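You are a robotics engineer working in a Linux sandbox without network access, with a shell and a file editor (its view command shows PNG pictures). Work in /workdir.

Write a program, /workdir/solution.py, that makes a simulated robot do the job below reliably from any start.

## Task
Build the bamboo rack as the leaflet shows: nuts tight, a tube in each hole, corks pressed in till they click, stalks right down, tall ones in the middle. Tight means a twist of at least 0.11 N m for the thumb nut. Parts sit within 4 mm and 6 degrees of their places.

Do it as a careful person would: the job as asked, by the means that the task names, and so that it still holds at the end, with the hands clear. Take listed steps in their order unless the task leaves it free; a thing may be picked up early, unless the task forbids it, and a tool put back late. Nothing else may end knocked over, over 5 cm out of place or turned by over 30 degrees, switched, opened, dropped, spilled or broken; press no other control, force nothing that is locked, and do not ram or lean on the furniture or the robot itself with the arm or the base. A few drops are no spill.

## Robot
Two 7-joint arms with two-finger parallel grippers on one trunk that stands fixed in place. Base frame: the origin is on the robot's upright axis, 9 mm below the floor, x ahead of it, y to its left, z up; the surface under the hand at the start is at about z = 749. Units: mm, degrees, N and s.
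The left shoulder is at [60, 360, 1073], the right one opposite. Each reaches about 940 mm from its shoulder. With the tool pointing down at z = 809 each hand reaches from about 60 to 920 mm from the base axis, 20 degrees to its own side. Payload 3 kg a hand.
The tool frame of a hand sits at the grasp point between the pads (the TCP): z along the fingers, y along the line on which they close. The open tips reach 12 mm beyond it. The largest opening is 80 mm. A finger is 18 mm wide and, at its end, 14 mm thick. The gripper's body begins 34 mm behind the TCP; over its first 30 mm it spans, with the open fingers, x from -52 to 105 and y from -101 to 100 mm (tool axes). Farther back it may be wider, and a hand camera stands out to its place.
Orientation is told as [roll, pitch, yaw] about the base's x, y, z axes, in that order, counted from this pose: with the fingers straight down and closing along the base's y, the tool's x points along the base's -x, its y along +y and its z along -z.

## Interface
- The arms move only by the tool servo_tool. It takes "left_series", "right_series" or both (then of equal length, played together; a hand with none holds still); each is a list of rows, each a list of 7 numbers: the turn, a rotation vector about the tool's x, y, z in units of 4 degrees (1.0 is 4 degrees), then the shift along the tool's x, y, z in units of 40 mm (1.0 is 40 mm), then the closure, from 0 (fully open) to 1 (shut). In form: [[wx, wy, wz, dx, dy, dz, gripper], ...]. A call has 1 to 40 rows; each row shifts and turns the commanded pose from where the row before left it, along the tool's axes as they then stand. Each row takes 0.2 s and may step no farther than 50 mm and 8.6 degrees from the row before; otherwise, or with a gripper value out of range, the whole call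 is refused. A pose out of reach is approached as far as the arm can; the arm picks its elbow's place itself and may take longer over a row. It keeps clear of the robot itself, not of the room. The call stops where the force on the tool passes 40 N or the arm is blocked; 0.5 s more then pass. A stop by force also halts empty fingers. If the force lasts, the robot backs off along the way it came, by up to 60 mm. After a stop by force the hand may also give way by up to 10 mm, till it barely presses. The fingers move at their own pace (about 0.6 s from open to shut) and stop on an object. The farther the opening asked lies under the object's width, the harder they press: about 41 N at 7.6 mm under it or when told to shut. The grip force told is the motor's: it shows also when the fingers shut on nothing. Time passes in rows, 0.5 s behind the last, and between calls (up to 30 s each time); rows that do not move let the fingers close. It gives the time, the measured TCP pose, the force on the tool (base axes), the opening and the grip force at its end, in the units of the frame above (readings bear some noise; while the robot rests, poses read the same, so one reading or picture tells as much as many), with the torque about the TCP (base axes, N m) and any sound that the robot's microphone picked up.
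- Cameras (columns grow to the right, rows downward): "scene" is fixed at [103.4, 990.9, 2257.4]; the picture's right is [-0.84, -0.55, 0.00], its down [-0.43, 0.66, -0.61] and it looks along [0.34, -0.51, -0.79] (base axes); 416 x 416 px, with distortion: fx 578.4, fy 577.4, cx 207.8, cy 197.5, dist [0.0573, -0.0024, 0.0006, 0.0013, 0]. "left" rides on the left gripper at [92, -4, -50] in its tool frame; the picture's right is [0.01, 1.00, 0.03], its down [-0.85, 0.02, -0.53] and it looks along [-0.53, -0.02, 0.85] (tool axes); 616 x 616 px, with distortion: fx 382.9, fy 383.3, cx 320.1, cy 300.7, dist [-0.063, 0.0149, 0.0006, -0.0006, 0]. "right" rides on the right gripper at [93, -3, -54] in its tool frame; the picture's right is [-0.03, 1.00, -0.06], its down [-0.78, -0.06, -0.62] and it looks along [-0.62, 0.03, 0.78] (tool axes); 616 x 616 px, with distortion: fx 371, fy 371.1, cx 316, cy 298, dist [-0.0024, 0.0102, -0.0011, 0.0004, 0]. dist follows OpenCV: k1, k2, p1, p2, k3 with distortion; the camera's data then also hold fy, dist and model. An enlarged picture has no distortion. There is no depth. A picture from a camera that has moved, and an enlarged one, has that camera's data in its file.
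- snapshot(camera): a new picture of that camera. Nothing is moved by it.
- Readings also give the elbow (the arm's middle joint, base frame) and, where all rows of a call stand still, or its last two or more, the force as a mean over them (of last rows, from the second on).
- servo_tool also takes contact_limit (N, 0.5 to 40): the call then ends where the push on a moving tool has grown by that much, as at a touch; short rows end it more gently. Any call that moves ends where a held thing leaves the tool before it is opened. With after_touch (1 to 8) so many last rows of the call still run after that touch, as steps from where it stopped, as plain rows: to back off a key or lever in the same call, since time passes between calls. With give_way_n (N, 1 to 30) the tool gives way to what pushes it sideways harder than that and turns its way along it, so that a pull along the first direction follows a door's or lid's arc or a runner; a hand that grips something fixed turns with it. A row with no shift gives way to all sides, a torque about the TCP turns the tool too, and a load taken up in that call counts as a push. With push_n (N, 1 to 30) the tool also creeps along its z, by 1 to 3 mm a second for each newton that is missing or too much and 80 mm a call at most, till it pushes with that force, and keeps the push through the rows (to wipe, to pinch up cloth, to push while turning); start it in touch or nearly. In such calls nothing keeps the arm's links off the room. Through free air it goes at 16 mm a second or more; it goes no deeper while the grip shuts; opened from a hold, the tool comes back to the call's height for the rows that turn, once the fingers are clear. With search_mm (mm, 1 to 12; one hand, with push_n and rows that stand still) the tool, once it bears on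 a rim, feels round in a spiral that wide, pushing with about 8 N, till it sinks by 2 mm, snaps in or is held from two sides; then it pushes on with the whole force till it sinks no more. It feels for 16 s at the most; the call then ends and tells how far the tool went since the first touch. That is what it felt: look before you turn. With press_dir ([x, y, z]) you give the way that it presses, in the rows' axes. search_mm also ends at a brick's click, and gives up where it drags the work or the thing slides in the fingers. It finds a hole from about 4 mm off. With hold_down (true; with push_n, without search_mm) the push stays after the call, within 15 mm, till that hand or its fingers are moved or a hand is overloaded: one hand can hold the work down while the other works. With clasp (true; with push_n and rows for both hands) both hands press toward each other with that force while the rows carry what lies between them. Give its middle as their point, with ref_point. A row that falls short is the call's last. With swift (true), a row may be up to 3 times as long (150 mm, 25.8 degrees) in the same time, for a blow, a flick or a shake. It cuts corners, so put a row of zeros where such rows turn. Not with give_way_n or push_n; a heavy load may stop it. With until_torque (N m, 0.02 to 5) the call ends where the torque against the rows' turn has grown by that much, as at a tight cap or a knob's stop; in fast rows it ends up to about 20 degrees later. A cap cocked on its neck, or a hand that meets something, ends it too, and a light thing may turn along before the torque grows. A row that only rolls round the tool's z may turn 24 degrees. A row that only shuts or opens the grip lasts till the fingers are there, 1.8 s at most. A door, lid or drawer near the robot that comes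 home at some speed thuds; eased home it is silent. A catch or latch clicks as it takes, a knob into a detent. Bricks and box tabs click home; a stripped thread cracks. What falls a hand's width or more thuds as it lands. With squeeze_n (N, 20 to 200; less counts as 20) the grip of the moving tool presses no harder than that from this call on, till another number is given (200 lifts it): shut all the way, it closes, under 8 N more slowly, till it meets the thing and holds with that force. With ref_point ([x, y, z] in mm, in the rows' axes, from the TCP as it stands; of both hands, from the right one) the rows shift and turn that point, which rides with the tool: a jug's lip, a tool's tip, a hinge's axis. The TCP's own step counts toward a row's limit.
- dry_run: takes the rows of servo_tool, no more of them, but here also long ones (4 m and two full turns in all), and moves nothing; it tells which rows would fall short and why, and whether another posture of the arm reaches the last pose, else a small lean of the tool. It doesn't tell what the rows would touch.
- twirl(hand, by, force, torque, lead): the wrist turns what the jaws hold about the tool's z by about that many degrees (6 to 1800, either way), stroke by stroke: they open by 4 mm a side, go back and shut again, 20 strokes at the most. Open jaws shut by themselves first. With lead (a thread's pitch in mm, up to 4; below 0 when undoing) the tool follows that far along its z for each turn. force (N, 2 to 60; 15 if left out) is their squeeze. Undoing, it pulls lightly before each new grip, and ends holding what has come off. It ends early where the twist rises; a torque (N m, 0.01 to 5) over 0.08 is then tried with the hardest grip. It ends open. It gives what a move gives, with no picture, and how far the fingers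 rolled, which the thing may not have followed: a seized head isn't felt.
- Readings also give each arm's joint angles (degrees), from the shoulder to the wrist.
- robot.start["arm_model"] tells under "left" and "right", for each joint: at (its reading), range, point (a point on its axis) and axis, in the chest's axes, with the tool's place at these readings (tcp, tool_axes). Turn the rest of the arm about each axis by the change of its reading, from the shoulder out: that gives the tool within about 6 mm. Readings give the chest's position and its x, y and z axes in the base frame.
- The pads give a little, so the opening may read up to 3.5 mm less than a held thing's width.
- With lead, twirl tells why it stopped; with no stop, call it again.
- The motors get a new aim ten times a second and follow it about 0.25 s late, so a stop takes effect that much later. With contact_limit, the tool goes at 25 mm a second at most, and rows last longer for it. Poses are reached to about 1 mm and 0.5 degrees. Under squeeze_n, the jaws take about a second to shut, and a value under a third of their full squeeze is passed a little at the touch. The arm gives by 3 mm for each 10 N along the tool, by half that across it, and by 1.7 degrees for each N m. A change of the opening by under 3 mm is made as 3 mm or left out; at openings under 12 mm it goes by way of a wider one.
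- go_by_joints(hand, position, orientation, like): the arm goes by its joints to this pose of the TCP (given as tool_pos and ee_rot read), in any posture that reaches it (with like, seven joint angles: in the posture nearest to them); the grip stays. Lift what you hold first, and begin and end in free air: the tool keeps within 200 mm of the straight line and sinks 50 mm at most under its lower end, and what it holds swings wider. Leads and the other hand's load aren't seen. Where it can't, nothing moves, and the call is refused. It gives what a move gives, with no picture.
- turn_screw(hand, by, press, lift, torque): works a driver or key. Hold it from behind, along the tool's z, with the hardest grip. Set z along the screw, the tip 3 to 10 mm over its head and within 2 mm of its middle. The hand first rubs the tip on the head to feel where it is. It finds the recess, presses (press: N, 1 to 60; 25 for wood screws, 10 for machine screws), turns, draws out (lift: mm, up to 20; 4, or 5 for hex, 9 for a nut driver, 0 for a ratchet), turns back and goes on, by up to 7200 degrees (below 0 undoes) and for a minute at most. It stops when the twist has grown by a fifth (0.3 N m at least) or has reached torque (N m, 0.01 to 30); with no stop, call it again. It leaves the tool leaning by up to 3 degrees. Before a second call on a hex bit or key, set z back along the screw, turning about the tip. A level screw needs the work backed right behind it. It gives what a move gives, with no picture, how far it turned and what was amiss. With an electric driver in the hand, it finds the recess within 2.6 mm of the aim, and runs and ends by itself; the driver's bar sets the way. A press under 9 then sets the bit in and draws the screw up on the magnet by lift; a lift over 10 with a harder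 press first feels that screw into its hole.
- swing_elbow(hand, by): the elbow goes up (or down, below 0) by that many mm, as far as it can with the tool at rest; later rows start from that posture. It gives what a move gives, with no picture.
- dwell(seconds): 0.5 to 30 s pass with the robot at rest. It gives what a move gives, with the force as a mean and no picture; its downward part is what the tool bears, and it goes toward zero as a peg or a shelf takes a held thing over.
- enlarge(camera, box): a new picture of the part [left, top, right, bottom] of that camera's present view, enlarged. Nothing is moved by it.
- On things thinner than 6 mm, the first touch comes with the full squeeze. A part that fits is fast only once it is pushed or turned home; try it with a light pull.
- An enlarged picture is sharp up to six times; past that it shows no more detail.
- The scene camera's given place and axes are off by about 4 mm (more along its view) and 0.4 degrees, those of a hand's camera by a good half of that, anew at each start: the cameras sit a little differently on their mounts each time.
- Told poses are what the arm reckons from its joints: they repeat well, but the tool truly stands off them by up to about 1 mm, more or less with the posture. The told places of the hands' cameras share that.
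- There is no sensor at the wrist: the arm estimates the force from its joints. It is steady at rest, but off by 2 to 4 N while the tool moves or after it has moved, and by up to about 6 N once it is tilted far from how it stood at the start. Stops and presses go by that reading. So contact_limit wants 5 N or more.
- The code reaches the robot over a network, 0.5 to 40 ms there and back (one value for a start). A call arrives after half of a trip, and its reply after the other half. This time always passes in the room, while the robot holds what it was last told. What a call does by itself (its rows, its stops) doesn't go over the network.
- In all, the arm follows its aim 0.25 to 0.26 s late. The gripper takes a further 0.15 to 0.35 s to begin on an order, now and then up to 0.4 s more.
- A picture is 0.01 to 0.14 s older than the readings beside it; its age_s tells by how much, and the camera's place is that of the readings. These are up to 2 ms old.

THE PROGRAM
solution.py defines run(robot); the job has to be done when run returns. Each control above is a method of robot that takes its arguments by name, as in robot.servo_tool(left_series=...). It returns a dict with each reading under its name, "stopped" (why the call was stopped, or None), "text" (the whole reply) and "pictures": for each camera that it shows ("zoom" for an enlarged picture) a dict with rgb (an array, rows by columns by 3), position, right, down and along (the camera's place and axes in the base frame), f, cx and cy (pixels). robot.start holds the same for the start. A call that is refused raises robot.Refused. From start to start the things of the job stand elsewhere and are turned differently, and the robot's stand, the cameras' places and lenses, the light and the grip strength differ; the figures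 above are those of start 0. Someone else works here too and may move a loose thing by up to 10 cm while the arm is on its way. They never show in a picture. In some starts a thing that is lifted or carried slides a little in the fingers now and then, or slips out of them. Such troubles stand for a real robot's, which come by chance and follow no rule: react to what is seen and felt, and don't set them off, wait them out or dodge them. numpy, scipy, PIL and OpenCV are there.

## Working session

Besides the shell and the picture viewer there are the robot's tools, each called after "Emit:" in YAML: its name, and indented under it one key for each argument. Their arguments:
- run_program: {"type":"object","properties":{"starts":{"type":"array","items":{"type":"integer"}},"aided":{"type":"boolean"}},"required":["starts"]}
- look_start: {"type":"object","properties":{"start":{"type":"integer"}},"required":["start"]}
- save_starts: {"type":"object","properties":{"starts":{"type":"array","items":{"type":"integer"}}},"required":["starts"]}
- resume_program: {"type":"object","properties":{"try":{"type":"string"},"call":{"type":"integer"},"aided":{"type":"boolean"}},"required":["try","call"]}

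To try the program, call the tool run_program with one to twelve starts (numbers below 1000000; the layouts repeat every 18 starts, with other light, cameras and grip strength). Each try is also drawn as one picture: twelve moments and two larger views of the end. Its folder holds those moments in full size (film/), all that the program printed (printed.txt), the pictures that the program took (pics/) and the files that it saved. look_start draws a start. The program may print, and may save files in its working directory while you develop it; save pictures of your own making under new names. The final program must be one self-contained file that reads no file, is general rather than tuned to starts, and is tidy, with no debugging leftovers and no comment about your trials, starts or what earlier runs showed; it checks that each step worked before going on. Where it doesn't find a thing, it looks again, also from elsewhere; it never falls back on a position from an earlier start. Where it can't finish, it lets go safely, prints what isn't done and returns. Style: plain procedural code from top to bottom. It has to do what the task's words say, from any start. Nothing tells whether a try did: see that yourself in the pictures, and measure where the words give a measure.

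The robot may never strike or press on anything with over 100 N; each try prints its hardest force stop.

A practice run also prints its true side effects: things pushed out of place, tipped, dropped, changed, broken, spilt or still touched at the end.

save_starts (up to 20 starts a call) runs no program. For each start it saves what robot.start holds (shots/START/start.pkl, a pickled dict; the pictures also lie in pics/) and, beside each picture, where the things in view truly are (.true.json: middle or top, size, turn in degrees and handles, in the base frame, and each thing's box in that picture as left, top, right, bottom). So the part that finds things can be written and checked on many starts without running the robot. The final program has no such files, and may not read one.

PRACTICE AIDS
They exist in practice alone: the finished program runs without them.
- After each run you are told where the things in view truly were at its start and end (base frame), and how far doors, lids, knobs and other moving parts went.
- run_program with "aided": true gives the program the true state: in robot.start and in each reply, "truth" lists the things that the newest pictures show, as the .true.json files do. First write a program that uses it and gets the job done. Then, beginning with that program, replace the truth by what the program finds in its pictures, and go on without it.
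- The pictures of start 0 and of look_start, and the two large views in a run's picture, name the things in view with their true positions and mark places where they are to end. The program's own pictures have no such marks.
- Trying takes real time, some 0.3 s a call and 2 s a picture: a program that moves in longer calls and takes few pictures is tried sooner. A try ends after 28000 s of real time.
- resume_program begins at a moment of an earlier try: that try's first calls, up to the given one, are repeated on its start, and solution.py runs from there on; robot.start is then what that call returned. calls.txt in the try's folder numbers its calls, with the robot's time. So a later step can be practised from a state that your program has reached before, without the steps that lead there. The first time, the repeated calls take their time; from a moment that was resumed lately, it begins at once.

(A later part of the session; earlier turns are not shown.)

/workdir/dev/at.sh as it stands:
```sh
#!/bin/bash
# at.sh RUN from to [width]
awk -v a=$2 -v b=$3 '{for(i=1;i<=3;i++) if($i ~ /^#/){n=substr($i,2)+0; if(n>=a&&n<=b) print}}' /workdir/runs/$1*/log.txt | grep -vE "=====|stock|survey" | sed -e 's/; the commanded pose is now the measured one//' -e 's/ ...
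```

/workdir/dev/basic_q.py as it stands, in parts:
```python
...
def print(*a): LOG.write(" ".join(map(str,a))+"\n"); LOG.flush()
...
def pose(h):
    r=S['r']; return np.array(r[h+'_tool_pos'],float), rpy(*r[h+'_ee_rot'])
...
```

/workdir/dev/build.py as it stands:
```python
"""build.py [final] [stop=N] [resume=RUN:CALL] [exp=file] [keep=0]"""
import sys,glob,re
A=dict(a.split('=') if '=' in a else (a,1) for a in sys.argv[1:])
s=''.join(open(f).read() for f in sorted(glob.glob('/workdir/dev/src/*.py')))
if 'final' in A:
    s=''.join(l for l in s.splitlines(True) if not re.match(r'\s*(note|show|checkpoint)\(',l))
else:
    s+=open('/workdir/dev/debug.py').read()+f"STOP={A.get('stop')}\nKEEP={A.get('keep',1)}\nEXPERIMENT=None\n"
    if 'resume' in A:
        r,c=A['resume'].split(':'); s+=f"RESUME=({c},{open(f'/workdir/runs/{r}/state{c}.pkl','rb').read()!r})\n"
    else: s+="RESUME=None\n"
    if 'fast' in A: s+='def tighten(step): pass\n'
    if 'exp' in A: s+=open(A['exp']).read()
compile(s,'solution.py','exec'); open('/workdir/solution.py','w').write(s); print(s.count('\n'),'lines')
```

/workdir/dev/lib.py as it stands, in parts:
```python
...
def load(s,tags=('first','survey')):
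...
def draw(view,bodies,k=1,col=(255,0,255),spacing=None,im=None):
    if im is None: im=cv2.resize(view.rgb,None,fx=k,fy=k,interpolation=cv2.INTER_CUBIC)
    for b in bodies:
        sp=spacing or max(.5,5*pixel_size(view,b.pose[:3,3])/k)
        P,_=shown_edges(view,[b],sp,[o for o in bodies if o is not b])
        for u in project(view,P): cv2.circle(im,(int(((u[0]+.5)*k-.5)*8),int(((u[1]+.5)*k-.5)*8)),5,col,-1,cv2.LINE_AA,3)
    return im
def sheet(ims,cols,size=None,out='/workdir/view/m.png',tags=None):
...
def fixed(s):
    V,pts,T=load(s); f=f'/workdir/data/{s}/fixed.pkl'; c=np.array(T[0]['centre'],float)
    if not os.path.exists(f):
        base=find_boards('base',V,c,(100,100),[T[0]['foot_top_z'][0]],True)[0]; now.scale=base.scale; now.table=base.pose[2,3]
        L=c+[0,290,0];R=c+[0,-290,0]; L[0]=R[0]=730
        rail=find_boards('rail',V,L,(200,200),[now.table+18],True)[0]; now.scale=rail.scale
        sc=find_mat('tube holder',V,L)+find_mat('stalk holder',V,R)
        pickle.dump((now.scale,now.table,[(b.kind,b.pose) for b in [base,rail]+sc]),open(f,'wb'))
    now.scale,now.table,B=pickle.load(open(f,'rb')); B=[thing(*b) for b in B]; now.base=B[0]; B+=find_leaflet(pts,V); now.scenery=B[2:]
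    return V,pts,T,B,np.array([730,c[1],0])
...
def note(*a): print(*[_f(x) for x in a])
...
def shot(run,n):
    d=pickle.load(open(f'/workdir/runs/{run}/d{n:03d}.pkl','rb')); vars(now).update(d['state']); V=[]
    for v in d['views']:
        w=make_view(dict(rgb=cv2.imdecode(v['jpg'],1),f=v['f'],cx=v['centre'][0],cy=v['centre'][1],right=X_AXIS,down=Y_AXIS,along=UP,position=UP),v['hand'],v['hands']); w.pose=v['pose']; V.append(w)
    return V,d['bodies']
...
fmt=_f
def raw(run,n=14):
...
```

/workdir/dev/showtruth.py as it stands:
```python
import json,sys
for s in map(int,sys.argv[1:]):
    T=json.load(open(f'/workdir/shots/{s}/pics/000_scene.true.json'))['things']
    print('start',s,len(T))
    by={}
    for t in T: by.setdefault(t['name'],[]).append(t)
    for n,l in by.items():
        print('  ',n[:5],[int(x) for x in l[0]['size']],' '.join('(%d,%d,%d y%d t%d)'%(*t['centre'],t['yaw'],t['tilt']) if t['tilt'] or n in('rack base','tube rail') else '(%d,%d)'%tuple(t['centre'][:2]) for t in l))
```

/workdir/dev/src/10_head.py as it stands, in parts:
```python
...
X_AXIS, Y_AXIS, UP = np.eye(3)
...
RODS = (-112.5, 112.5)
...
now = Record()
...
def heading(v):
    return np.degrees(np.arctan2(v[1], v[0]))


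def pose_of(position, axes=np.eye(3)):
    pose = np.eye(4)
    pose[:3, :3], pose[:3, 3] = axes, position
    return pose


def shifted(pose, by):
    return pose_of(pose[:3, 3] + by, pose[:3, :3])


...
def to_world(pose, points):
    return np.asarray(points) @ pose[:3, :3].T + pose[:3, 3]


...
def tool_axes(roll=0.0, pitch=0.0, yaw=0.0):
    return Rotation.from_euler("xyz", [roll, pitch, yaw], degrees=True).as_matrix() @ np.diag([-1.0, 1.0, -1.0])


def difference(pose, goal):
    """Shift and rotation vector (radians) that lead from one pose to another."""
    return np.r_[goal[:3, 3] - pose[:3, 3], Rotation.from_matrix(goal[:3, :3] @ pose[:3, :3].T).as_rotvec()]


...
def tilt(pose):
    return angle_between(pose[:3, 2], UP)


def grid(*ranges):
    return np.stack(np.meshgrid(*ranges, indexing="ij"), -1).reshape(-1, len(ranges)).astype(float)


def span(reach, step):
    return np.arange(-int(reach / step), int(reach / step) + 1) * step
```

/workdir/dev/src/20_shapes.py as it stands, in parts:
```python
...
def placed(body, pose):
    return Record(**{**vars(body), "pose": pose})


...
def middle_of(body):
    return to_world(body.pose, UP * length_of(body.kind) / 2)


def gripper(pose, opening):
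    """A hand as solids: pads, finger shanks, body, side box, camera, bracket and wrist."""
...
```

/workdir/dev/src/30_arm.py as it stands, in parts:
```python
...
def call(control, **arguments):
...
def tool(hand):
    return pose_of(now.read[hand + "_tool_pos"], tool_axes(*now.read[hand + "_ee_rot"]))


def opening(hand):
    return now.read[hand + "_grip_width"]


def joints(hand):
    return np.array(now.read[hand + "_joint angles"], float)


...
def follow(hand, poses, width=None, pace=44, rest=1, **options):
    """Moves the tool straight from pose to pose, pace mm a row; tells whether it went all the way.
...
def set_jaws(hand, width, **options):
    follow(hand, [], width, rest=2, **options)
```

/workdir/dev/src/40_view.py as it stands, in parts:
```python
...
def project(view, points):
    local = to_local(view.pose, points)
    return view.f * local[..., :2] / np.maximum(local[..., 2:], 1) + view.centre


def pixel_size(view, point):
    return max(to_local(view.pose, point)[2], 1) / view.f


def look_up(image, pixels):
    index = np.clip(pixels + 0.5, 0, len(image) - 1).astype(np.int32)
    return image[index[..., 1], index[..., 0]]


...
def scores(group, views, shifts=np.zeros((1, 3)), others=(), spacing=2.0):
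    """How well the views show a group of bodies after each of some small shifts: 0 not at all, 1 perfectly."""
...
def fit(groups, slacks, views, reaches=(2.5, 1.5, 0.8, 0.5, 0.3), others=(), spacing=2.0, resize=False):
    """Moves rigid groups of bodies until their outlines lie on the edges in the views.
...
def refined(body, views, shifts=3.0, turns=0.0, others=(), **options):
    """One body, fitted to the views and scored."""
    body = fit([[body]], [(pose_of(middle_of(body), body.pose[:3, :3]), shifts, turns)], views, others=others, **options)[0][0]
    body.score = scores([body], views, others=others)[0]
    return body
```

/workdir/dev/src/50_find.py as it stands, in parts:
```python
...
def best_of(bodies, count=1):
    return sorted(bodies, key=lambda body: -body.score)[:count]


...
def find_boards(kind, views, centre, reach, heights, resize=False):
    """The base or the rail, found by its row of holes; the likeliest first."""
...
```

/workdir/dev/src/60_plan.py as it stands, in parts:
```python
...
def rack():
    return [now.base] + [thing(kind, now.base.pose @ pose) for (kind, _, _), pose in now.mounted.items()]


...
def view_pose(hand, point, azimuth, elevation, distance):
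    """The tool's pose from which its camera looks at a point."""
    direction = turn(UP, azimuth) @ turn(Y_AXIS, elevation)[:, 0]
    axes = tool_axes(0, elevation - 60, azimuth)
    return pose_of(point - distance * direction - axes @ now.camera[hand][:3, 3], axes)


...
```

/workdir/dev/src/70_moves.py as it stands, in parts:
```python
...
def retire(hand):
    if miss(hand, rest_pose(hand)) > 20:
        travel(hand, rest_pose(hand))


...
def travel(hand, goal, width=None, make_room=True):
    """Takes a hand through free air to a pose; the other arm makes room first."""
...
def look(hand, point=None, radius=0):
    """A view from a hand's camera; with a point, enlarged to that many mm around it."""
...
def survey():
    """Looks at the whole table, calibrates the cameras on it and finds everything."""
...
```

View /workdir/runs/026_start43/d013_align.jpg

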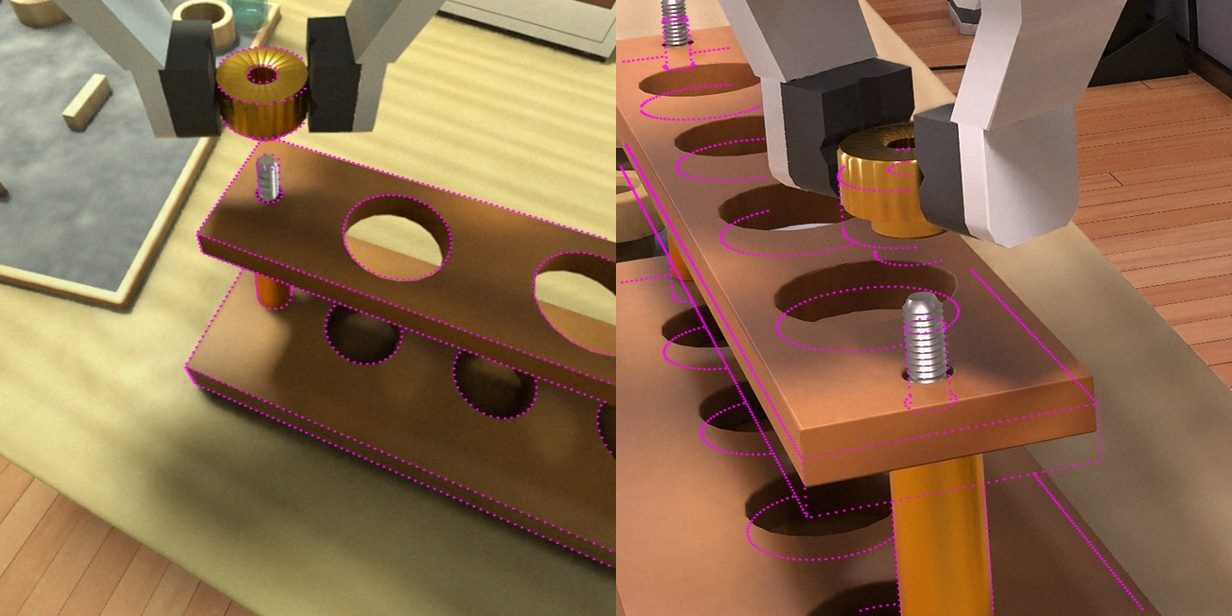

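```bash
cd /workdir; dev/at.sh 026_start43 126 144 260; ls runs/026_start43/pics | grep json | sed -n 30,50p | tr '\n' ' '; for f in $(ls runs/026_start43/pics/*zoom.json | head -14); do echo $f; cat $f; echo; done
```

```text
#126  r 2 [] -> [642.6 -313.4 800.3] e[0.1 0.3 -0.1] F[-0.1 0.7 -0.5] w35.1 
#127  r 10 [[CL 8]] -> [642.5 -313.3 765.4] e[0 0.4 -0] F[-0.2 1.4 0.3] w35.1 
#128  r 2 [[squeeze_n 200]] -> [642.5 -313.3 765.4] e[0 0.3 -0] F[-0.1 1.6 0.5] w20.4 
#129  r 5 [] -> [641.9 -313.1 813.1] e[-0.6 0.2 -0.3] F[0.3 -0.3 -0.9] w20.4 
#130  l 20 [] -> [379.5 520 1148.7] e[-0.5 0 -1.3] F[2.2 0.1 -0.2] w57.7 
#131  l 4 [] -> [379.7 520.2 1150.2] e[-0.3 0.2 0.2] F[1.3 -1.5 -0.3] w57.7 
#132  r 17 [] -> [602.1 144.1 887.8] e[-1.3 -0.3 -0.3] F[-0.2 1.8 0.3] w20.4 
#133  r 4 [] -> [602.8 144.2 861.2] e[-0.6 -0.2 0.2] F[-0.5 1 0.4] w20.4 
#134 watch left 109 7.21 <[600.3 368.9 967.4] z[0 -0.64 -0.77] x90>
#135  l 15 [] -> [599.9 368.3 967.7] e[-0.4 -0.6 0.3] F[1 0.4 2.2] w57.7 
#136  l 4 [] -> [600.1 368.5 967.1] e[-0.2 -0.4 -0.3] F[1 0.3 1.2] w79.5 
#137 measured 0.51 [-0.01 -0.05 0.03 -0.39 0.72 0] rack 0.44 [0.28 -0.31 -0.24 -0.08] host 0.56 
#137 pic 13 align
#137 error [-0.12 -0.26 -10.3 0.32 -0.67 -0]
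#138  r 2 [] -> [602.8 143.9 857] e[0.3 0.2 0] F[-0.8 2.8 -0.8] w20.4 
#139  r 10 [[CL 9]] -> [602.9 144 845] e[0.4 0.3 1.7] F[1 2.2 1.4] w20.4 
#139 inserted [0.41 0.26 0.55 0 -0 0]
#140  r 2 [] -> [602.8 143.8 843.3] e[0.3 0.1 0] F[0.2 1.7 0.4] w35.1 
#141  r 4 [] -> [602.5 143.7 898.8] e[0.4 0.1 0.5] F[-0.5 2 -1.9] w35.1 
#143 in place [nut -112.5 77.5] 0.33 [0.33 -0.87 9.75 -0.72 -0.11 0.01]
#143 pic 14 check
#144  l 15 [] -> [379 521 1148.3] e[-1 1 -1.7] F[1.3 -0.3 0.2] w79.5 
122_left.json 130_left.json 133_zoom.json 134_zoom.json 138_zoom.json 139_zoom.json 144_left.json 145_zoom.json 149_right.json 159_right.json 162_zoom.json 168_right.json 169_zoom.json 175_right.json 178_right.json 181_right.json 184_right.json 188_right.json 191_right.json 197_left.json 200_left.json runs/026_start43/pics/085_zoom.json
{"position": [529.1, -135.5, 1015.6], "right": [-0.9513, 0.3074, 0.0229], "down": [0.1849, 0.5097, 0.8402], "along": [0.2466, 0.8036, -0.5417], "f": 2056.4, "cx": 240.3, "cy": 224.6, "age_s": 0.106}
runs/026_start43/pics/094_zoom.json
{"position": [529.2, -135.4, 1015.6], "right": [-0.9513, 0.3073, 0.0229], "down": [0.1848, 0.5097, 0.8402], "along": [0.2465, 0.8036, -0.5417], "f": 1887.3, "cx": 261.8, "cy": 464.4, "age_s": 0.101}
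runs/026_start43/pics/112_zoom.json
{"position": [515.3, -331.9, 1014.6], "right": [-0.8416, 0.5394, 0.0263], "down": [0.3081, 0.4396, 0.8437], "along": [0.4435, 0.7182, -0.5362], "f": 2056.4, "cx": 250.1, "cy": 234.7, "age_s": 0.126}
runs/026_start43/pics/119_zoom.json
{"position": [515.3, -331.8, 1014.6], "right": [-0.8417, 0.5393, 0.0263], "down": [0.3081, 0.4397, 0.8436], "along": [0.4434, 0.7182, -0.5363], "f": 1873.7, "cx": 268.8, "cy": 474.6, "age_s": 0.11}
runs/026_start43/pics/133_zoom.json
{"position": [404.8, -195.9, 950.7], "right": [-0.6779, 0.7341, 0.0382], "down": [0.2861, 0.2157, 0.9336], "along": [0.6772, 0.6438, -0.3562], "f": 2487.8, "cx": -393.2, "cy": 135.1, "age_s": 0.117}
runs/026_start43/pics/134_zoom.json
{"position": [404.8, -195.9, 950.7], "right": [-0.6779, 0.7341, 0.0382], "down": [0.2861, 0.2157, 0.9336], "along": [0.6772, 0.6438, -0.3562], "f": 1980.6, "cx": 956.3, "cy": 353.8, "age_s": 0.107}
runs/026_start43/pics/138_zoom.json
{"position": [528.8, -350.6, 978.5], "right": [-0.9533, 0.3002, 0.0342], "down": [0.1362, 0.326, 0.9355], "along": [0.2697, 0.8964, -0.3517], "f": 2498.7, "cx": -41.2, "cy": 98.9, "age_s": 0.107}
runs/026_start43/pics/139_zoom.json
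{"position": [528.8, -350.6, 978.5], "right": [-0.9533, 0.3002, 0.0342], "down": [0.1362, 0.326, 0.9355], "along": [0.2697, 0.8964, -0.3517], "f": 2293.3, "cx": 651.1, "cy": 481.9, "age_s": 0.097}
runs/026_start43/pics/145_zoom.json
{"position": [528.7, -350.6, 978.5], "right": [-0.9532, 0.3002, 0.0343], "down": [0.1363, 0.326, 0.9355], "along": [0.2697, 0.8964, -0.3517], "f": 864.2, "cx": 285.5, "cy": 323.9, "age_s": 0.104}
runs/026_start43/pics/162_zoom.json
{"position": [604.2, 463.5, 950.6], "right": [0.9951, -0.0689, 0.0712], "down": [-0.0829, -0.1876, 0.9788], "along": [-0.0541, -0.9798, -0.1924], "f": 2272.5, "cx": 201.2, "cy": 678.0, "age_s": 0.118}
runs/026_start43/pics/169_zoom.json
{"position": [604.3, 463.4, 950.5], "right": [0.9951, -0.069, 0.071], "down": [-0.0828, -0.1876, 0.9788], "along": [-0.0543, -0.9798, -0.1924], "f": 2268.9, "cx": 204.4, "cy": 731.0, "age_s": 0.12}
runs/026_start43/pics/220_zoom.json
{"position": [678.6, -134.9, 1008.4], "right": [-0.9774, -0.21, 0.0235], "down": [-0.0943, 0.5328, 0.841], "along": [-0.1893, 0.8198, -0.5405], "f": 2498.7, "cx": 237.9, "cy": 245.7, "age_s": 0.1}
runs/026_start43/pics/229_zoom.json
{"position": [678.6, -134.8, 1008.4], "right": [-0.9773, -0.2101, 0.0235], "down": [-0.0943, 0.5328, 0.841], "along": [-0.1893, 0.8198, -0.5405], "f": 2498.7, "cx": 237.9, "cy": 236.8, "age_s": 0.098}
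runs/026_start43/pics/238_zoom.json
{"position": [678.6, -135.1, 1008.4], "right": [-0.9774, -0.21, 0.0235], "down": [-0.0942, 0.5328, 0.8409], "along": [-0.1892, 0.8198, -0.5406], "f": 2498.7, "cx": 237.9, "cy": 230.8, "age_s": 0.122}
```

```bash
cd /workdir/dev; cat > t10.py <<'E'
from lib import *
run=sys.argv[1]
for f in sorted(glob.glob(f'/workdir/runs/{run}/d*_*.jpg'))[:int(sys.argv[2])]:
    n=int(os.path.basename(f)[1:4]); V,B=shot(run,n); B=[b for b in B if b.kind in('base','rail','sleeve','tube holder','stalk holder','nut','cork')]
    if not B: continue
    for v in V:
        if len(sys.argv)>3 and v.hand!=sys.argv[3]: continue
        g=grid(span(8,.25),span(8,.25),[0]); s=scores(B,[v],g@v.pose[:3,:3].T,spacing=3.0)
        print(n,os.path.basename(f)[5:-4],v.hand,'f%d'%v.f,'dist %d'%np.linalg.norm(v.pose[:3,3]-B[0].pose[:3,3]),'elev %d'%np.degrees(np.arcsin(-v.pose[2,2])),'az %d'%heading(v.pose[:3,2]),'best',g[s.argmax()][:2],'%.2f'%s.max(),'at0 %.2f'%s[len(s)//2])
E
python3 t10.py 026_start43 40 left
```

```text
1 survey left f380 dist 492 elev 72 az -30 best [-0.25 -0.25] 0.88 at0 0.88
1 survey left f380 dist 399 elev 75 az -11 best [ 0.   -0.25] 0.93 at0 0.93
2 pick left f380 dist 141 elev 50 az -101 best [-0.25 -0.25] 0.90 at0 0.88
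3 pick left f380 dist 167 elev 50 az -25 best [ 0.   -0.25] 0.82 at0 0.81
4 align left f380 dist 122 elev 50 az -24 best [-0.25  0.  ] 0.88 at0 0.87
5 check left f380 dist 165 elev 50 az -24 best [-0.25 -0.5 ] 0.88 at0 0.82
6 pick left f380 dist 167 elev 50 az -44 best [ 0.  -0.5] 0.88 at0 0.86
7 align left f380 dist 122 elev 50 az -44 best [-0.25  0.  ] 0.88 at0 0.86
8 check left f380 dist 166 elev 51 az -44 best [-0.5  0. ] 0.89 at0 0.82
9 pick left f380 dist 129 elev 50 az -74 best [ 0.  -0.5] 0.95 at0 0.93
10 align left f380 dist 86 elev 50 az -81 best [-1.  0.] 0.76 at0 0.53
11 check left f380 dist 128 elev 50 az -81 best [-0.5  -0.25] 0.77 at0 0.65
13 align left f2272 dist 333 elev 10 az -93 best [0.25 4.5 ] 0.59 at0 0.07
14 check left f2268 dist 338 elev 10 az -93 best [0.75 4.5 ] 0.57 at0 0.05
16 stock left f380 dist 490 elev 72 az -30 best [-1.5 -0.5] 0.81 at0 0.74
16 stock left f380 dist 396 elev 75 az -13 best [-0.5   0.25] 0.93 at0 0.91
17 check left f380 dist 115 elev 50 az -24 best [ 0.5  -0.25] 0.86 at0 0.83
18 check left f380 dist 120 elev 51 az 105 best [0.25 0.  ] 0.83 at0 0.80
19 check left f380 dist 120 elev 51 az 105 best [0.5 0. ] 0.80 at0 0.72
20 check left f380 dist 118 elev 51 az 167 best [0.25 0.5 ] 0.87 at0 0.74
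21 check left f380 dist 118 elev 51 az 150 best [0.5  0.25] 0.85 at0 0.65
22 check left f380 dist 118 elev 50 az 149 best [0.5  0.25] 0.84 at0 0.63
23 check left f380 dist 118 elev 50 az 132 best [0.5  0.25] 0.82 at0 0.64
24 check left f380 dist 118 elev 50 az -50 best [-0.25  0.  ] 0.86 at0 0.85
26 stock left f380 dist 491 elev 72 az -30 best [-1.5  0. ] 0.81 at0 0.75
26 stock left f380 dist 395 elev 75 az -12 best [-1.   0.5] 0.93 at0 0.90
28 stock left f380 dist 490 elev 72 az -30 best [-1.25 -0.25] 0.82 at0 0.76
28 stock left f380 dist 396 elev 75 az -12 best [-1.25  0.5 ] 0.93 at0 0.89
30 stock left f380 dist 490 elev 72 az -29 best [-1.25 -0.25] 0.81 at0 0.76
30 stock left f380 dist 395 elev 75 az -12 best [-1.    0.75] 0.93 at0 0.90
32 stock left f380 dist 490 elev 72 az -30 best [-1.25 -0.5 ] 0.81 at0 0.76
32 stock left f380 dist 397 elev 75 az -13 best [-0.75  0.25] 0.92 at0 0.90
34 stock left f380 dist 490 elev 72 az -30 best [-1.75 -0.5 ] 0.81 at0 0.73
34 stock left f380 dist 396 elev 75 az -12 best [-1.   0.5] 0.93 at0 0.91
36 stock left f380 dist 490 elev 72 az -30 best [-1.25  0.  ] 0.81 at0 0.76
36 stock left f380 dist 397 elev 75 az -12 best [-0.75  0.75] 0.93 at0 0.90
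38 stock left f380 dist 490 elev 72 az -30 best [-1.5  0. ] 0.81 at0 0.73
38 stock left f380 dist 395 elev 75 az -12 best [-0.75  0.75] 0.93 at0 0.90
40 stock left f380 dist 490 elev 72 az -29 best [-1.25 -0.25] 0.82 at0 0.75
40 stock left f380 dist 396 elev 75 az -12 best [-0.75  0.25] 0.93 at0 0.90
```

```bash
cd /workdir/dev; python3 t10.py 026_start43 24 right | awk '{print}' | cut -c1-110; for r in 026_start38 026_start41 024_start52; do echo $r; python3 t10.py $r 90 | grep align | awk '{f=substr($4,2)+0; if (f>800) print $1,$3,$6,$8,$10,$12,$13,$14,$15}' | tr '\n' ';'; echo; done
```

```text
1 survey right f418 dist 690 elev 82 az 8 best [ 0.   -0.25] 0.88 at0 0.88
1 survey right f418 dist 860 elev 85 az -23 best [-0.25  0.  ] 0.87 at0 0.87
4 align right f2056 dist 335 elev 33 az 73 best [0.   0.25] 0.84 at0 0.83
5 check right f1887 dist 383 elev 33 az 73 best [0. 0.] 0.85 at0 0.85
7 align right f2056 dist 334 elev 32 az 58 best [0.  0.5] 0.89 at0 0.81
8 check right f1873 dist 380 elev 32 az 58 best [0.25 0.75] 0.81 at0 0.64
10 align right f2487 dist 337 elev 21 az 43 best [0.25 0.25] 0.80 at0 0.76
10 align right f1980 dist 337 elev 21 az 43 best [0. 0.] 0.77 at0 0.77
10 align right f2498 dist 417 elev 20 az 73 best [0.   0.25] 0.86 at0 0.84
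10 align right f2293 dist 417 elev 20 az 73 best [-0.25 -0.25] 0.84 at0 0.84
11 check right f864 dist 426 elev 20 az 73 best [-0.5  0. ] 0.85 at0 0.84
12 pick right f418 dist 149 elev 61 az -3 best [-1.   -0.25] 0.72 at0 0.56
13 align right f418 dist 112 elev 60 az 36 best [0. 0.] 0.83 at0 0.83
14 check right f418 dist 148 elev 60 az 36 best [-0.25  0.5 ] 0.80 at0 0.67
15 check right f418 dist 275 elev 58 az -2 best [1. 0.] 0.86 at0 0.81
15 check right f418 dist 381 elev 82 az 8 best [0.25 0.25] 0.84 at0 0.84
15 check right f418 dist 298 elev 55 az -63 best [ 0.25 -0.5 ] 0.87 at0 0.85
16 stock right f418 dist 688 elev 82 az 8 best [0.25 0.  ] 0.87 at0 0.87
16 stock right f418 dist 858 elev 85 az -22 best [ 0.  -0.5] 0.85 at0 0.85
17 check right f2498 dist 340 elev 32 az 103 best [-0.25  0.75] 0.72 at0 0.36
18 check right f2498 dist 344 elev 32 az 103 best [0.   0.25] 0.79 at0 0.74
19 check right f2498 dist 347 elev 32 az 103 best [0.   0.25] 0.76 at0 0.66
20 check right f2498 dist 347 elev 32 az 103 best [-0.25  0.25] 0.79 at0 0.52
21 check right f2523 dist 348 elev 32 az 103 best [-0.25  0.25] 0.74 at0 0.44
22 check right f2523 dist 348 elev 32 az 103 best [-0.25  0.25] 0.75 at0 0.52
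23 check right f2503 dist 349 elev 32 az 103 best [0.   0.25] 0.71 at0 0.65
24 check right f2498 dist 347 elev 32 az 103 best [0.   0.75] 0.67 at0 0.51
026_start38
4 right 333 23 72 [0.5 0.25] 0.85 at0;7 right 333 24 57 [0.25 0. ] 0.88;10 right 333 24 42 [ 0. -0.25] 0.86;10 right 333 24 42 [0. 0.25] 0.82 at0;10 right 335 11 72 [0. 0.] 0.86 at0;10 right 335 11 72 [0.25 0.5 ] 0.78;13 left 337 12 -91 [0.25 0.25] 0.83 at0;22 left 557 12 -91 [0.25 0. ] 0.82;31 right 305 24 57 [0.5 0.25] 0.79 at0;34 right 328 23 57 [0.5 0.25] 0.77 at0;37 right 445 23 102 [0. 0.25] 0.66 at0;42 left 286 12 -46 [0.25 0. ] 0.72;45 left 336 12 -61 [0. 0.] 0.55 at0;48 left 336 12 -46 [0.25 0.25] 0.47 at0;51 left 380 12 -46 [0.25 0.25] 0.50 at0;55 left 336 12 -46 [0.25 0. ] 0.59;58 left 353 24 -91 [ 0.25 -0.25] 0.73;58 left 353 24 -136 [0. 0.] 0.66 at0;61 left 377 24 -136 [0. 0.25] 0.63 at0;61 left 433 24 -61 [ 0.25 -0.5 ];64 left 518 24 -61 [0. 0.] 0.61 at0;64 left 433 24 -1 [-0.25 0. ] 0.80;67 left 354 24 -91 [ 0. -0.25] 0.62;67 left 354 24 -91 [ 0. -0.25] 0.62;
026_start41
3 right 338 14 73 [0.5 0. ] 0.74;6 right 334 26 43 [0. 0.25] 0.88 at0;6 right 334 26 88 [0.25 0. ] 0.92;9 right 338 14 43 [0. 0.25] 0.81 at0;9 right 338 14 43 [0. 0.25] 0.79 at0;9 right 337 13 88 [0. 0.] 0.86 at0;9 right 337 13 88 [0.25 0.25] 0.83 at0;12 right 336 14 43 [0.75 0.5 ] 0.73;21 right 337 14 43 [0.5 0.5] 0.78 at0;28 right 313 13 58 [0.25 0.25] 0.84 at0;31 right 313 13 58 [0.25 0.25] 0.88 at0;34 right 356 13 58 [0. 0.25] 0.90 at0;38 left 297 32 -28 [0. 0.25] 0.80 at0;41 right 336 14 73 [0.25 0.25] 0.65 at0;44 right 337 13 73 [0.25 0. ] 0.57;47 left 334 32 -44 [0.25 0.25] 0.69 at0;47 left 334 32 -103 [0.25 0.25] 0.58 at0;51 left 364 32 -103 [0. 0.25] 0.58 at0;51 left 332 32 -28 [0.25 0. ] 0.65;54 right 348 13 103 [ 0. -0.5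] 0.68;54 right 350 25 28 [0.75 0.25] 0.74 at0;57 left 348 32 -103 [-0.25 -0.25] 0.65 at0;57 left 349 32 -43 [ 0. -0.25] 0.70;60 left 388 32 -43 [ 0. -0.25] 0.60;60 left 349 32 -103 [0. 0.] 0.64 at0;64 right 431 26 88 [0.25 0. ] 0.73;64 right 431 26 88 [0.5 0. ] 0.73;
024_start52
4 right 330 25 74 [0.5 0.5] 0.85 at0;7 right 330 25 73 [0.5 1. ] 0.89;10 right 509 25 13 [ 1. -1.5] 0.90;10 right 509 25 13 [ 0. -1.5] 0.86;10 right 332 13 88 [-0.5 1. ] 0.86;10 right 332 13 88 [-0.5 1. ] 0.83;13 right 332 13 103 [0.25 0.75] 0.72 at0;18 left 335 20 -104 [0. 0.5] 0.10 at0;26 left 335 20 -89 [0.5 0.25] 0.81 at0;31 right 286 25 58 [-1.25 0. ] 0.29;33 right 284 25 58 [0.25 0. ] 0.76;33 right 295 25 118 [0. 1.] 0.76 at0;36 right 296 25 118 [0.25 0.5 ] 0.74;39 right 362 25 73 [0.25 0.5 ] 0.70;43 right 405 13 59 [0. 0.25] 0.62 at0;46 right 332 13 59 [0.25 0.25] 0.58 at0;47 right 331 13 59 [ 0. -0.25] 0.58;47 right 331 13 103 [0. 1.] 0.49 at0;50 left 332 32 -74 [0.5 0.25] 0.68 at0;53 left 373 32 -74 [ 0.5 -0.25] 0.62;57 left 419 32 -74 [ 0.5 -0.25] 0.66;60 left 350 32 -89 [ 0.25 -0.5 ];60 left 351 32 -149 [0. 0.] 0.69 at0;63 left 348 31 -119 [ 0.75 -0.25] 0.64;63 left 350 32 -59 [0.25 0. ] 0.66;66 left 351 31 -119 [0. 0.25] 0.63 at0;66 left 352 32 -59 [0. 0.] 0.69 at0;69 left 352 31 -134 [0.25 0. ] 0.61;69 left 351 32 -59 [0.25 0. ] 0.70;
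```

```bash
cd /workdir/dev; cat > _t.py <<'E'
from lib import *
V,B=shot('026_start43',13); v=V[1]
print(v.pose, v.f, v.centre, v.rgb.shape, joints('left'), now.read['left_ee_rot'], now.read['left_wrist_torque'])
print(tool('left')@now.camera['left']); print(now.camera['left'], now.camera_error['left'])
for n in (162,169,220): print(cv2.imread(f'/workdir/runs/026_start43/pics/{n}_zoom.png').shape)
import itertools
res=[]
for dz in range(-30,31,5):
    g=grid(span(8,.25),span(8,.25),[dz]); s=scores(B,[v],g@v.pose[:3,:3].T,spacing=3.0); print(dz,g[s.argmax()],s.max())
E
python3 _t.py
```

```text
[[  1.    -0.08  -0.06 602.83]
 [ -0.07  -0.18  -0.98 461.29]
 [  0.06   0.98  -0.19 950.16]
 [  0.     0.     0.     1.  ]] 2272.5 [201.2 678. ] (616, 616, 3) [  10.4   13.1  -23.5  121.    48.6   67.7 -131.1] [0.2, -40.0, -90.3] [-0.25, -0.21, -0.18]
[[  1.    -0.08  -0.05 603.54]
 [ -0.07  -0.19  -0.98 463.49]
 [  0.07   0.98  -0.19 950.47]
 [  0.     0.     0.     1.  ]]
[[ -0.09  -0.77  -0.63  83.47]
 [  1.    -0.08  -0.05   3.12]
 [ -0.01  -0.63   0.78 -48.31]
 [  0.     0.     0.     1.  ]] [[ 1.    0.01 -0.   -1.25]
 [-0.01  1.    0.01  0.1 ]
 [ 0.   -0.01  1.    2.32]
 [ 0.    0.    0.    1.  ]]
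(616, 616, 3)
(616, 616, 3)
(616, 616, 3)
-30 [ -5.25   7.25 -30.  ] 0.3042720821478886
-25 [ -4.25   7.   -25.  ] 0.32660891244785567
-20 [ -3.   7. -20.] 0.3341331035247731
-15 [ -2.25   6.5  -15.  ] 0.4004580209629318
-10 [ -1.25   6.25 -10.  ] 0.5038918845826624
-5 [-0.5  5.5 -5. ] 0.6107586541276346
0 [0.25 4.5  0.  ] 0.5868116463654494
5 [0.5  3.25 5.  ] 0.5677984447613253
10 [ 1.  2. 10.] 0.4888400004116657
15 [ 3.    3.75 15.  ] 0.43441693844225704
20 [ 3.5  2.5 20. ] 0.38770349578500074
25 [ 4.25  2.   25.  ] 0.3588321873399078
30 [ 3.  -2.5 30. ] 0.33158409958421764
```

Emit:
save_starts:
  starts: [43]

```text
shots/43: start.pkl, pics/000_scene.true.json, pics/000_right.true.json, pics/000_left.true.json
```

```bash
cd /workdir/dev; python3 showtruth.py 43 2>/dev/null | cut -c1-150; cat > _t.py <<'E'
from lib import *
V,B=shot('026_start43',13); v=V[1]
print([ (b.kind,fmt(b.pose)) for b in B])
w=placed(v,shifted(v.pose,-np.array([0,5,-2.5])@v.pose[:3,:3].T))
G=[b for b in B if b.kind in('base','rail')]
(G2,)=fit([G],[(pose_of([603,144,830]),3,1.5)],[w],(2.5,1.5,.8,.5,.3,.3))
print(difference(G[0].pose,G2[0].pose)*[1,1,1,57,57,57],scores(G2,[w]))
for b in B:
    r=refined(b,[w],2,0.5,[o for o in B if o is not b]); print(b.kind,r.score,difference(b.pose,r.pose)*[1,1,1,57,57,57])
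sheet([draw(w,B+[gripper(tool('right'),opening('right'))]),draw(w,G2)],2)
E
python3 _t.py
```

```text
start 43 16
   rack  [270, 85, 93] (630,61,789 y83 t0)
   brass [14, 14, 50] (783,239) (602,253)
   tube  [258, 44, 9] (610,360,765 y-70 t0)
   glass [28, 28, 100] (750,522) (698,431) (763,398) (776,304)
   short [34, 34, 182] (803,-217) (843,-248)
   tall  [34, 34, 216] (825,-164) (920,-343,754 y156 t87)
   thumb [21, 21, 13] (602,-159,752 y-88 t90) (644,-314)
   cork [30, 30, 21] (687,-140) (756,-192)
[('nut', '<[603.9 144.9 844.7] z[0.01 0.01 1] x40>'), ('base', '<[631.5 31.7 741.8] z[0 0 1] x-76>'), ('sleeve', '<[603.9 144.8 763.3] z[0 0 1] x-76>'), ('sleeve', '<[659.2 -81.1 763.3] z[0 0 1] x-76>'), ('rail', '<[631.5 31.8 813] z[0 0 1] x-76>')]
[ 0.76 -0.47 -0.1  -0.03 -0.68 -0.1 ] [0.71]
nut 0.5194541757757013 [ 0.12  0.35 -0.85 -0.12 -0.12  0.  ]
base 0.7994460105895996 [ 0.63 -2.49 -0.99 -0.22 -0.32 -0.1 ]
sleeve 0.8143519697518184 [ 0.15 -0.07  0.   -0.   -0.01  0.  ]
sleeve 0.5958567301432292 [-0.21 -0.2   0.51 -0.02  0.05 -0.  ]
rail 0.8918197523103474 [ 0.26 -3.66 -1.04 -0.27 -0.46 -0.03]
```

View /workdir/view/m.png

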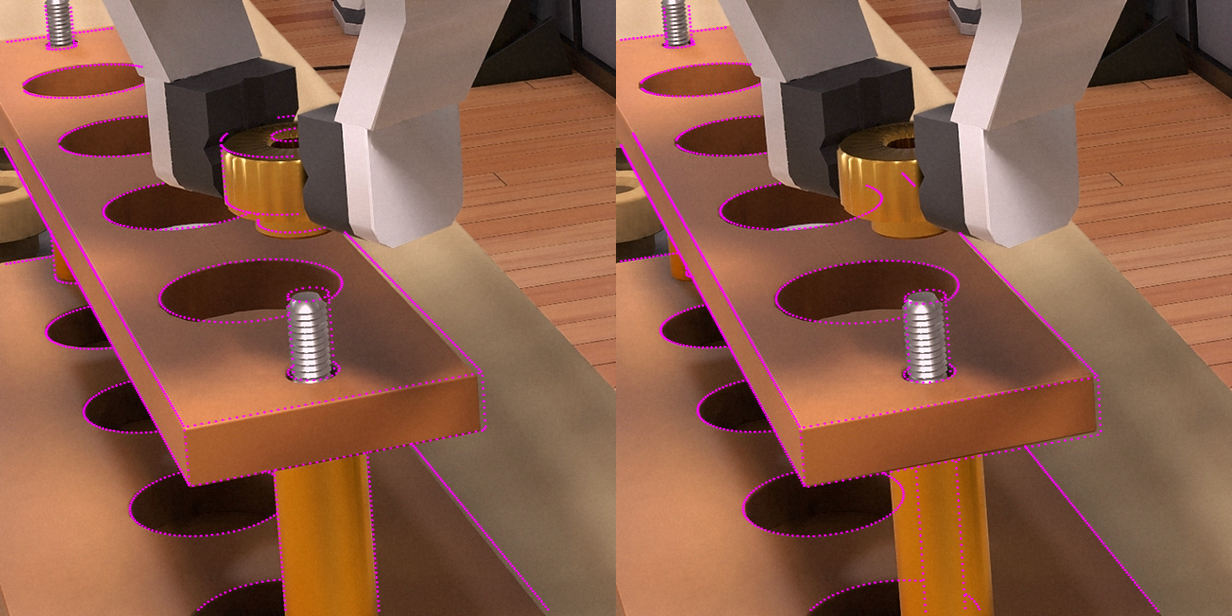

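```bash
cd /workdir/dev; cat > x3.py <<'E'
def EXPERIMENT():
    def probe(tag):
        p=to_world(now.base.pose,[[x*now.scale,0,60] for x in RODS]); p=p[p[:,1].argmax()]
        for name,v in (('full',look('left')),('zoom',look('left',p,44)),('zoom2',look('left',p-30*UP,60))):
            g=grid(span(8,.25),span(8,.25),[0]); s=scores([now.base],[v],g@v.pose[:3,:3].T,spacing=3.0)
            note(tag,name,g[s.argmax()][:2],s.max(),s[len(s)//2],joints('left'),now.read['left_ee_rot'])
    retire('right'); retire('left'); set_jaws('left',57.7)
    goal=pose_of([600.3,368.9,967.4],tool_axes(0,-40,-90))
    travel('left',goal,80); probe('same')
    call('dwell',seconds=5); probe('later')
    follow('left',[shifted(goal,UP*20)]); follow('left',[goal],rest=3); probe('again')
    for az in (-60,-75,-105):
        travel('left',view_pose('left',np.array([640,170,800.]),az,20,340),80); probe(az)
E
python3 build.py resume=026_start43:46 exp=x3.py
```

```text
1974 lines
```

Emit:
resume_program:
  try: "026_start43"
  call: 46

```text
start 43: the program ran to its end; ended at 93 s after 32 calls; force stops 0; side effects: none; picture: runs/028_start43/film.png
truly, at the start (base frame, mm): rack base middle [630.0, 61.0, 789.0], turned 83.0 degrees; brass sleeve middle [783.0, 239.0, 767.0], turned -77.0 degrees; brass sleeve middle [602.0, 253.0, 775.0], turned 22.0 degrees; tube rail middle [610.0, 360.0, 765.0], turned -70.0 degrees; glass tube middle [750.0, 522.0, 792.0], turned 111.0 degrees; glass tube middle [698.0, 431.0, 800.0], turned -30.0 degrees; glass tube middle [763.0, 398.0, 800.0], turned 48.0 degrees; glass tube middle [776.0, 304.0, 800.0], turned 140.0 degrees; short bamboo stalk middle [803.0, -217.0, 841.0], turned 119.0 degrees; tall bamboo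 stalk middle [825.0, -164.0, 858.0], turned 38.0 degrees; tall bamboo stalk middle [920.0, -343.0, 754.0], turned 156.0 degrees; short bamboo stalk middle [843.0, -248.0, 841.0], turned 166.0 degrees; thumb nut middle [602.0, -159.0, 752.0], turned -88.0 degrees; thumb nut middle [644.0, -314.0, 757.0], turned -179.0 degrees; cork middle [687.0, -140.0, 761.0], turned -88.0 degrees; cork middle [756.0, -192.0, 761.0], turned -25.0 degrees
truly, at the end (base frame, mm): rack base middle [630.0, 61.0, 789.0], turned 83.0 degrees; brass sleeve middle [783.0, 239.0, 767.0], turned -77.0 degrees; brass sleeve middle [602.0, 253.0, 775.0], turned 22.0 degrees; tube rail middle [610.0, 360.0, 765.0], turned -70.0 degrees; glass tube middle [750.0, 522.0, 792.0], turned 111.0 degrees; glass tube middle [698.0, 431.0, 800.0], turned -30.0 degrees; glass tube middle [763.0, 398.0, 800.0], turned 48.0 degrees; glass tube middle [776.0, 304.0, 800.0], turned 140.0 degrees; short bamboo stalk middle [803.0, -217.0, 841.0], turned 119.0 degrees; tall bamboo stalk middle [825.0, -164.0, 858.0], turned 38.0 degrees; tall bamboo stalk middle [920.0, -343.0, 754.0], turned 156.0 degrees; short bamboo stalk middle [843.0, -248.0, 841.0], turned 166.0 degrees; thumb nut middle [602.0, -159.0, 752.0], turned -88.0 degrees; thumb nut middle [644.0, -314.0, 757.0], turned -179.0 degrees; cork middle [687.0, -140.0, 761.0], turned -88.0 degrees; cork middle [756.0, -192.0, 761.0], turned -25.0 degrees
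```

```bash
cd /workdir; grep -v ' \. ' runs/028_start43/log.txt | cut -c1-200
```

```text
  54    74 #54 same full [0.25 3] 0.81 0.57 [-4 12.3 -8.5 121.1 45.6 65.9 -129] [-0.3 -40.1 -89.9]
  54    74 #54 same zoom [0.5 3] 0.75 0.18 [-4 12.3 -8.5 121.1 45.6 65.9 -129] [-0.3 -40.1 -89.9]
  54    74 #54 same zoom2 [0.25 3] 0.77 0.3 [-4 12.3 -8.5 121.1 45.6 65.9 -129] [-0.3 -40.1 -89.9]
  60    80 #58 later full [0.25 2.75] 0.82 0.57 [-4 12.3 -8.5 121.1 45.6 65.9 -129] [-0.3 -40.1 -89.9]
  60    80 #58 later zoom [0.5 3] 0.76 0.16 [-4 12.3 -8.5 121.1 45.6 65.9 -129] [-0.3 -40.1 -89.9]
  60    80 #58 later zoom2 [0.5 2.75] 0.77 0.3 [-4 12.3 -8.5 121.1 45.6 65.9 -129] [-0.3 -40.1 -89.9]
  64    83 #63 again full [0.5 2.5] 0.82 0.58 [-4.1 12.1 -8.3 121.3 45.8 65.6 -128.8] [-0.2 -40.1 -89.5]
  64    83 #63 again zoom [0.5 3] 0.75 0.16 [-4.1 12.1 -8.3 121.3 45.8 65.6 -128.8] [-0.2 -40.1 -89.5]
  64    83 #63 again zoom2 [0.5 2.75] 0.79 0.32 [-4.1 12.1 -8.3 121.3 45.8 65.6 -128.8] [-0.2 -40.1 -89.5]
  69    86 #68 -60 full [0.75 1.75] 0.83 0.68 [-1.8 -1.9 -6.2 147.1 68 40 -124.5] [-0.2 -40.1 -60.1]
  69    86 #68 -60 zoom [1 2] 0.75 0.05 [-1.8 -1.9 -6.2 147.1 68 40 -124.5] [-0.2 -40.1 -60.1]
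  69    86 #68 -60 zoom2 [0.75 2.25] 0.8 0.15 [-1.8 -1.9 -6.2 147.1 68 40 -124.5] [-0.2 -40.1 -60.1]
  73    89 #73 -75 full [0.5 2.5] 0.79 0.55 [-4.5 9.3 -8.5 131.5 55.3 53.4 -127.9] [-0.1 -39.9 -74.9]
  73    89 #73 -75 zoom [1 2.75] 0.72 0.01 [-4.5 9.3 -8.5 131.5 55.3 53.4 -127.9] [-0.1 -39.9 -74.9]
  73    89 #73 -75 zoom2 [0.75 2.75] 0.79 0.11 [-4.5 9.3 -8.5 131.5 55.3 53.4 -127.9] [-0.1 -39.9 -74.9]
  78    93 #78 -105 full [0.5 2.75] 0.84 0.56 [-7.5 35.1 -6.1 90.1 38.7 79.8 -133.7] [-0.2 -39.9 -104.8]
  78    93 #78 -105 zoom [0.75 3] 0.75 0.29 [-7.5 35.1 -6.1 90.1 38.7 79.8 -133.7] [-0.2 -39.9 -104.8]
  78    93 #78 -105 zoom2 [1 3.5] 0.8 0.37 [-7.5 35.1 -6.1 90.1 38.7 79.8 -133.7] [-0.2 -39.9 -104.8]
  78    93 #78 END
```

```bash
cd /workdir/dev
cat > t11.py <<'E'
import lib
from lib import *
def offline(run):
    V=raw(run)
    def fb():
        f=[b for v in V[:2] for b in find_boards("base",[v],np.array([710,80,745.]),(250,400),[745.],True)]
        return best_of(f)[0],V[:2]
    lib.find_base=fb; lib.overview=lambda:V[2:]; lib.note=lambda *a:None
    survey(); return V
if __name__=='__main__':
    for run in sys.argv[1:]:
        t=time.time(); V=offline(run); print(run,'%ds'%(time.time()-t),len(now.parts))
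        print('  '+'; '.join('%s %s t%d %.2f'%(b.kind,fmt(np.round(middle_of(b))),tilt(b.pose),b.score) for b in now.parts))
        pickle.dump((V,{k:v for k,v in vars(now).items()}),open(f'/tmp/{run}.pkl','wb'))
E
python3 t11.py 026_start43; cat > _t.py <<'E'
from lib import *
V,S=pickle.load(open('/tmp/026_start43.pkl','rb')); vars(now).update(S)
ims=[];tags=[]
for p,r in (([750,522,792],70),([602,-159,752],30)):
    for k,v in enumerate(V):
        u=project(v,np.array(p,float))
        if look_up(v.free,u):
            h=int(r/pixel_size(v,np.array(p,float))); ims.append(cv2.resize(cv2.getRectSubPix(v.rgb,(2*h,2*h),tuple(map(float,u))),(200,200),interpolation=cv2.INTER_CUBIC)); tags.append(k)
sheet(ims,6,200,tags=tags)
E
python3 _t.py
```

```text
026_start43 115s 16
  rail [610 358 765] t0 0.91; short stalk [802 -216 842] t0 0.66; tall stalk [824 -164 858] t0 0.65; short stalk [843 -248 842] t0 0.49; tall stalk [918 -343 754] t87 0.45; tube [762 396 799] t0 0.70; tube [697 429 799] t0 0.65; tube [775 303 799] t0 0.64; cork [686 -140 761] t0 0.84; cork [755 -192 761] t0 0.84; cork [690 -234 761] t0 0.83; cork [757 -347 760] t0 0.78; sleeve [782 238 767] t0 0.84; sleeve [602 251 775] t0 0.82; nut [643 -315 757] t0 0.70; nut [441 -588 753] t89 0.60
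```

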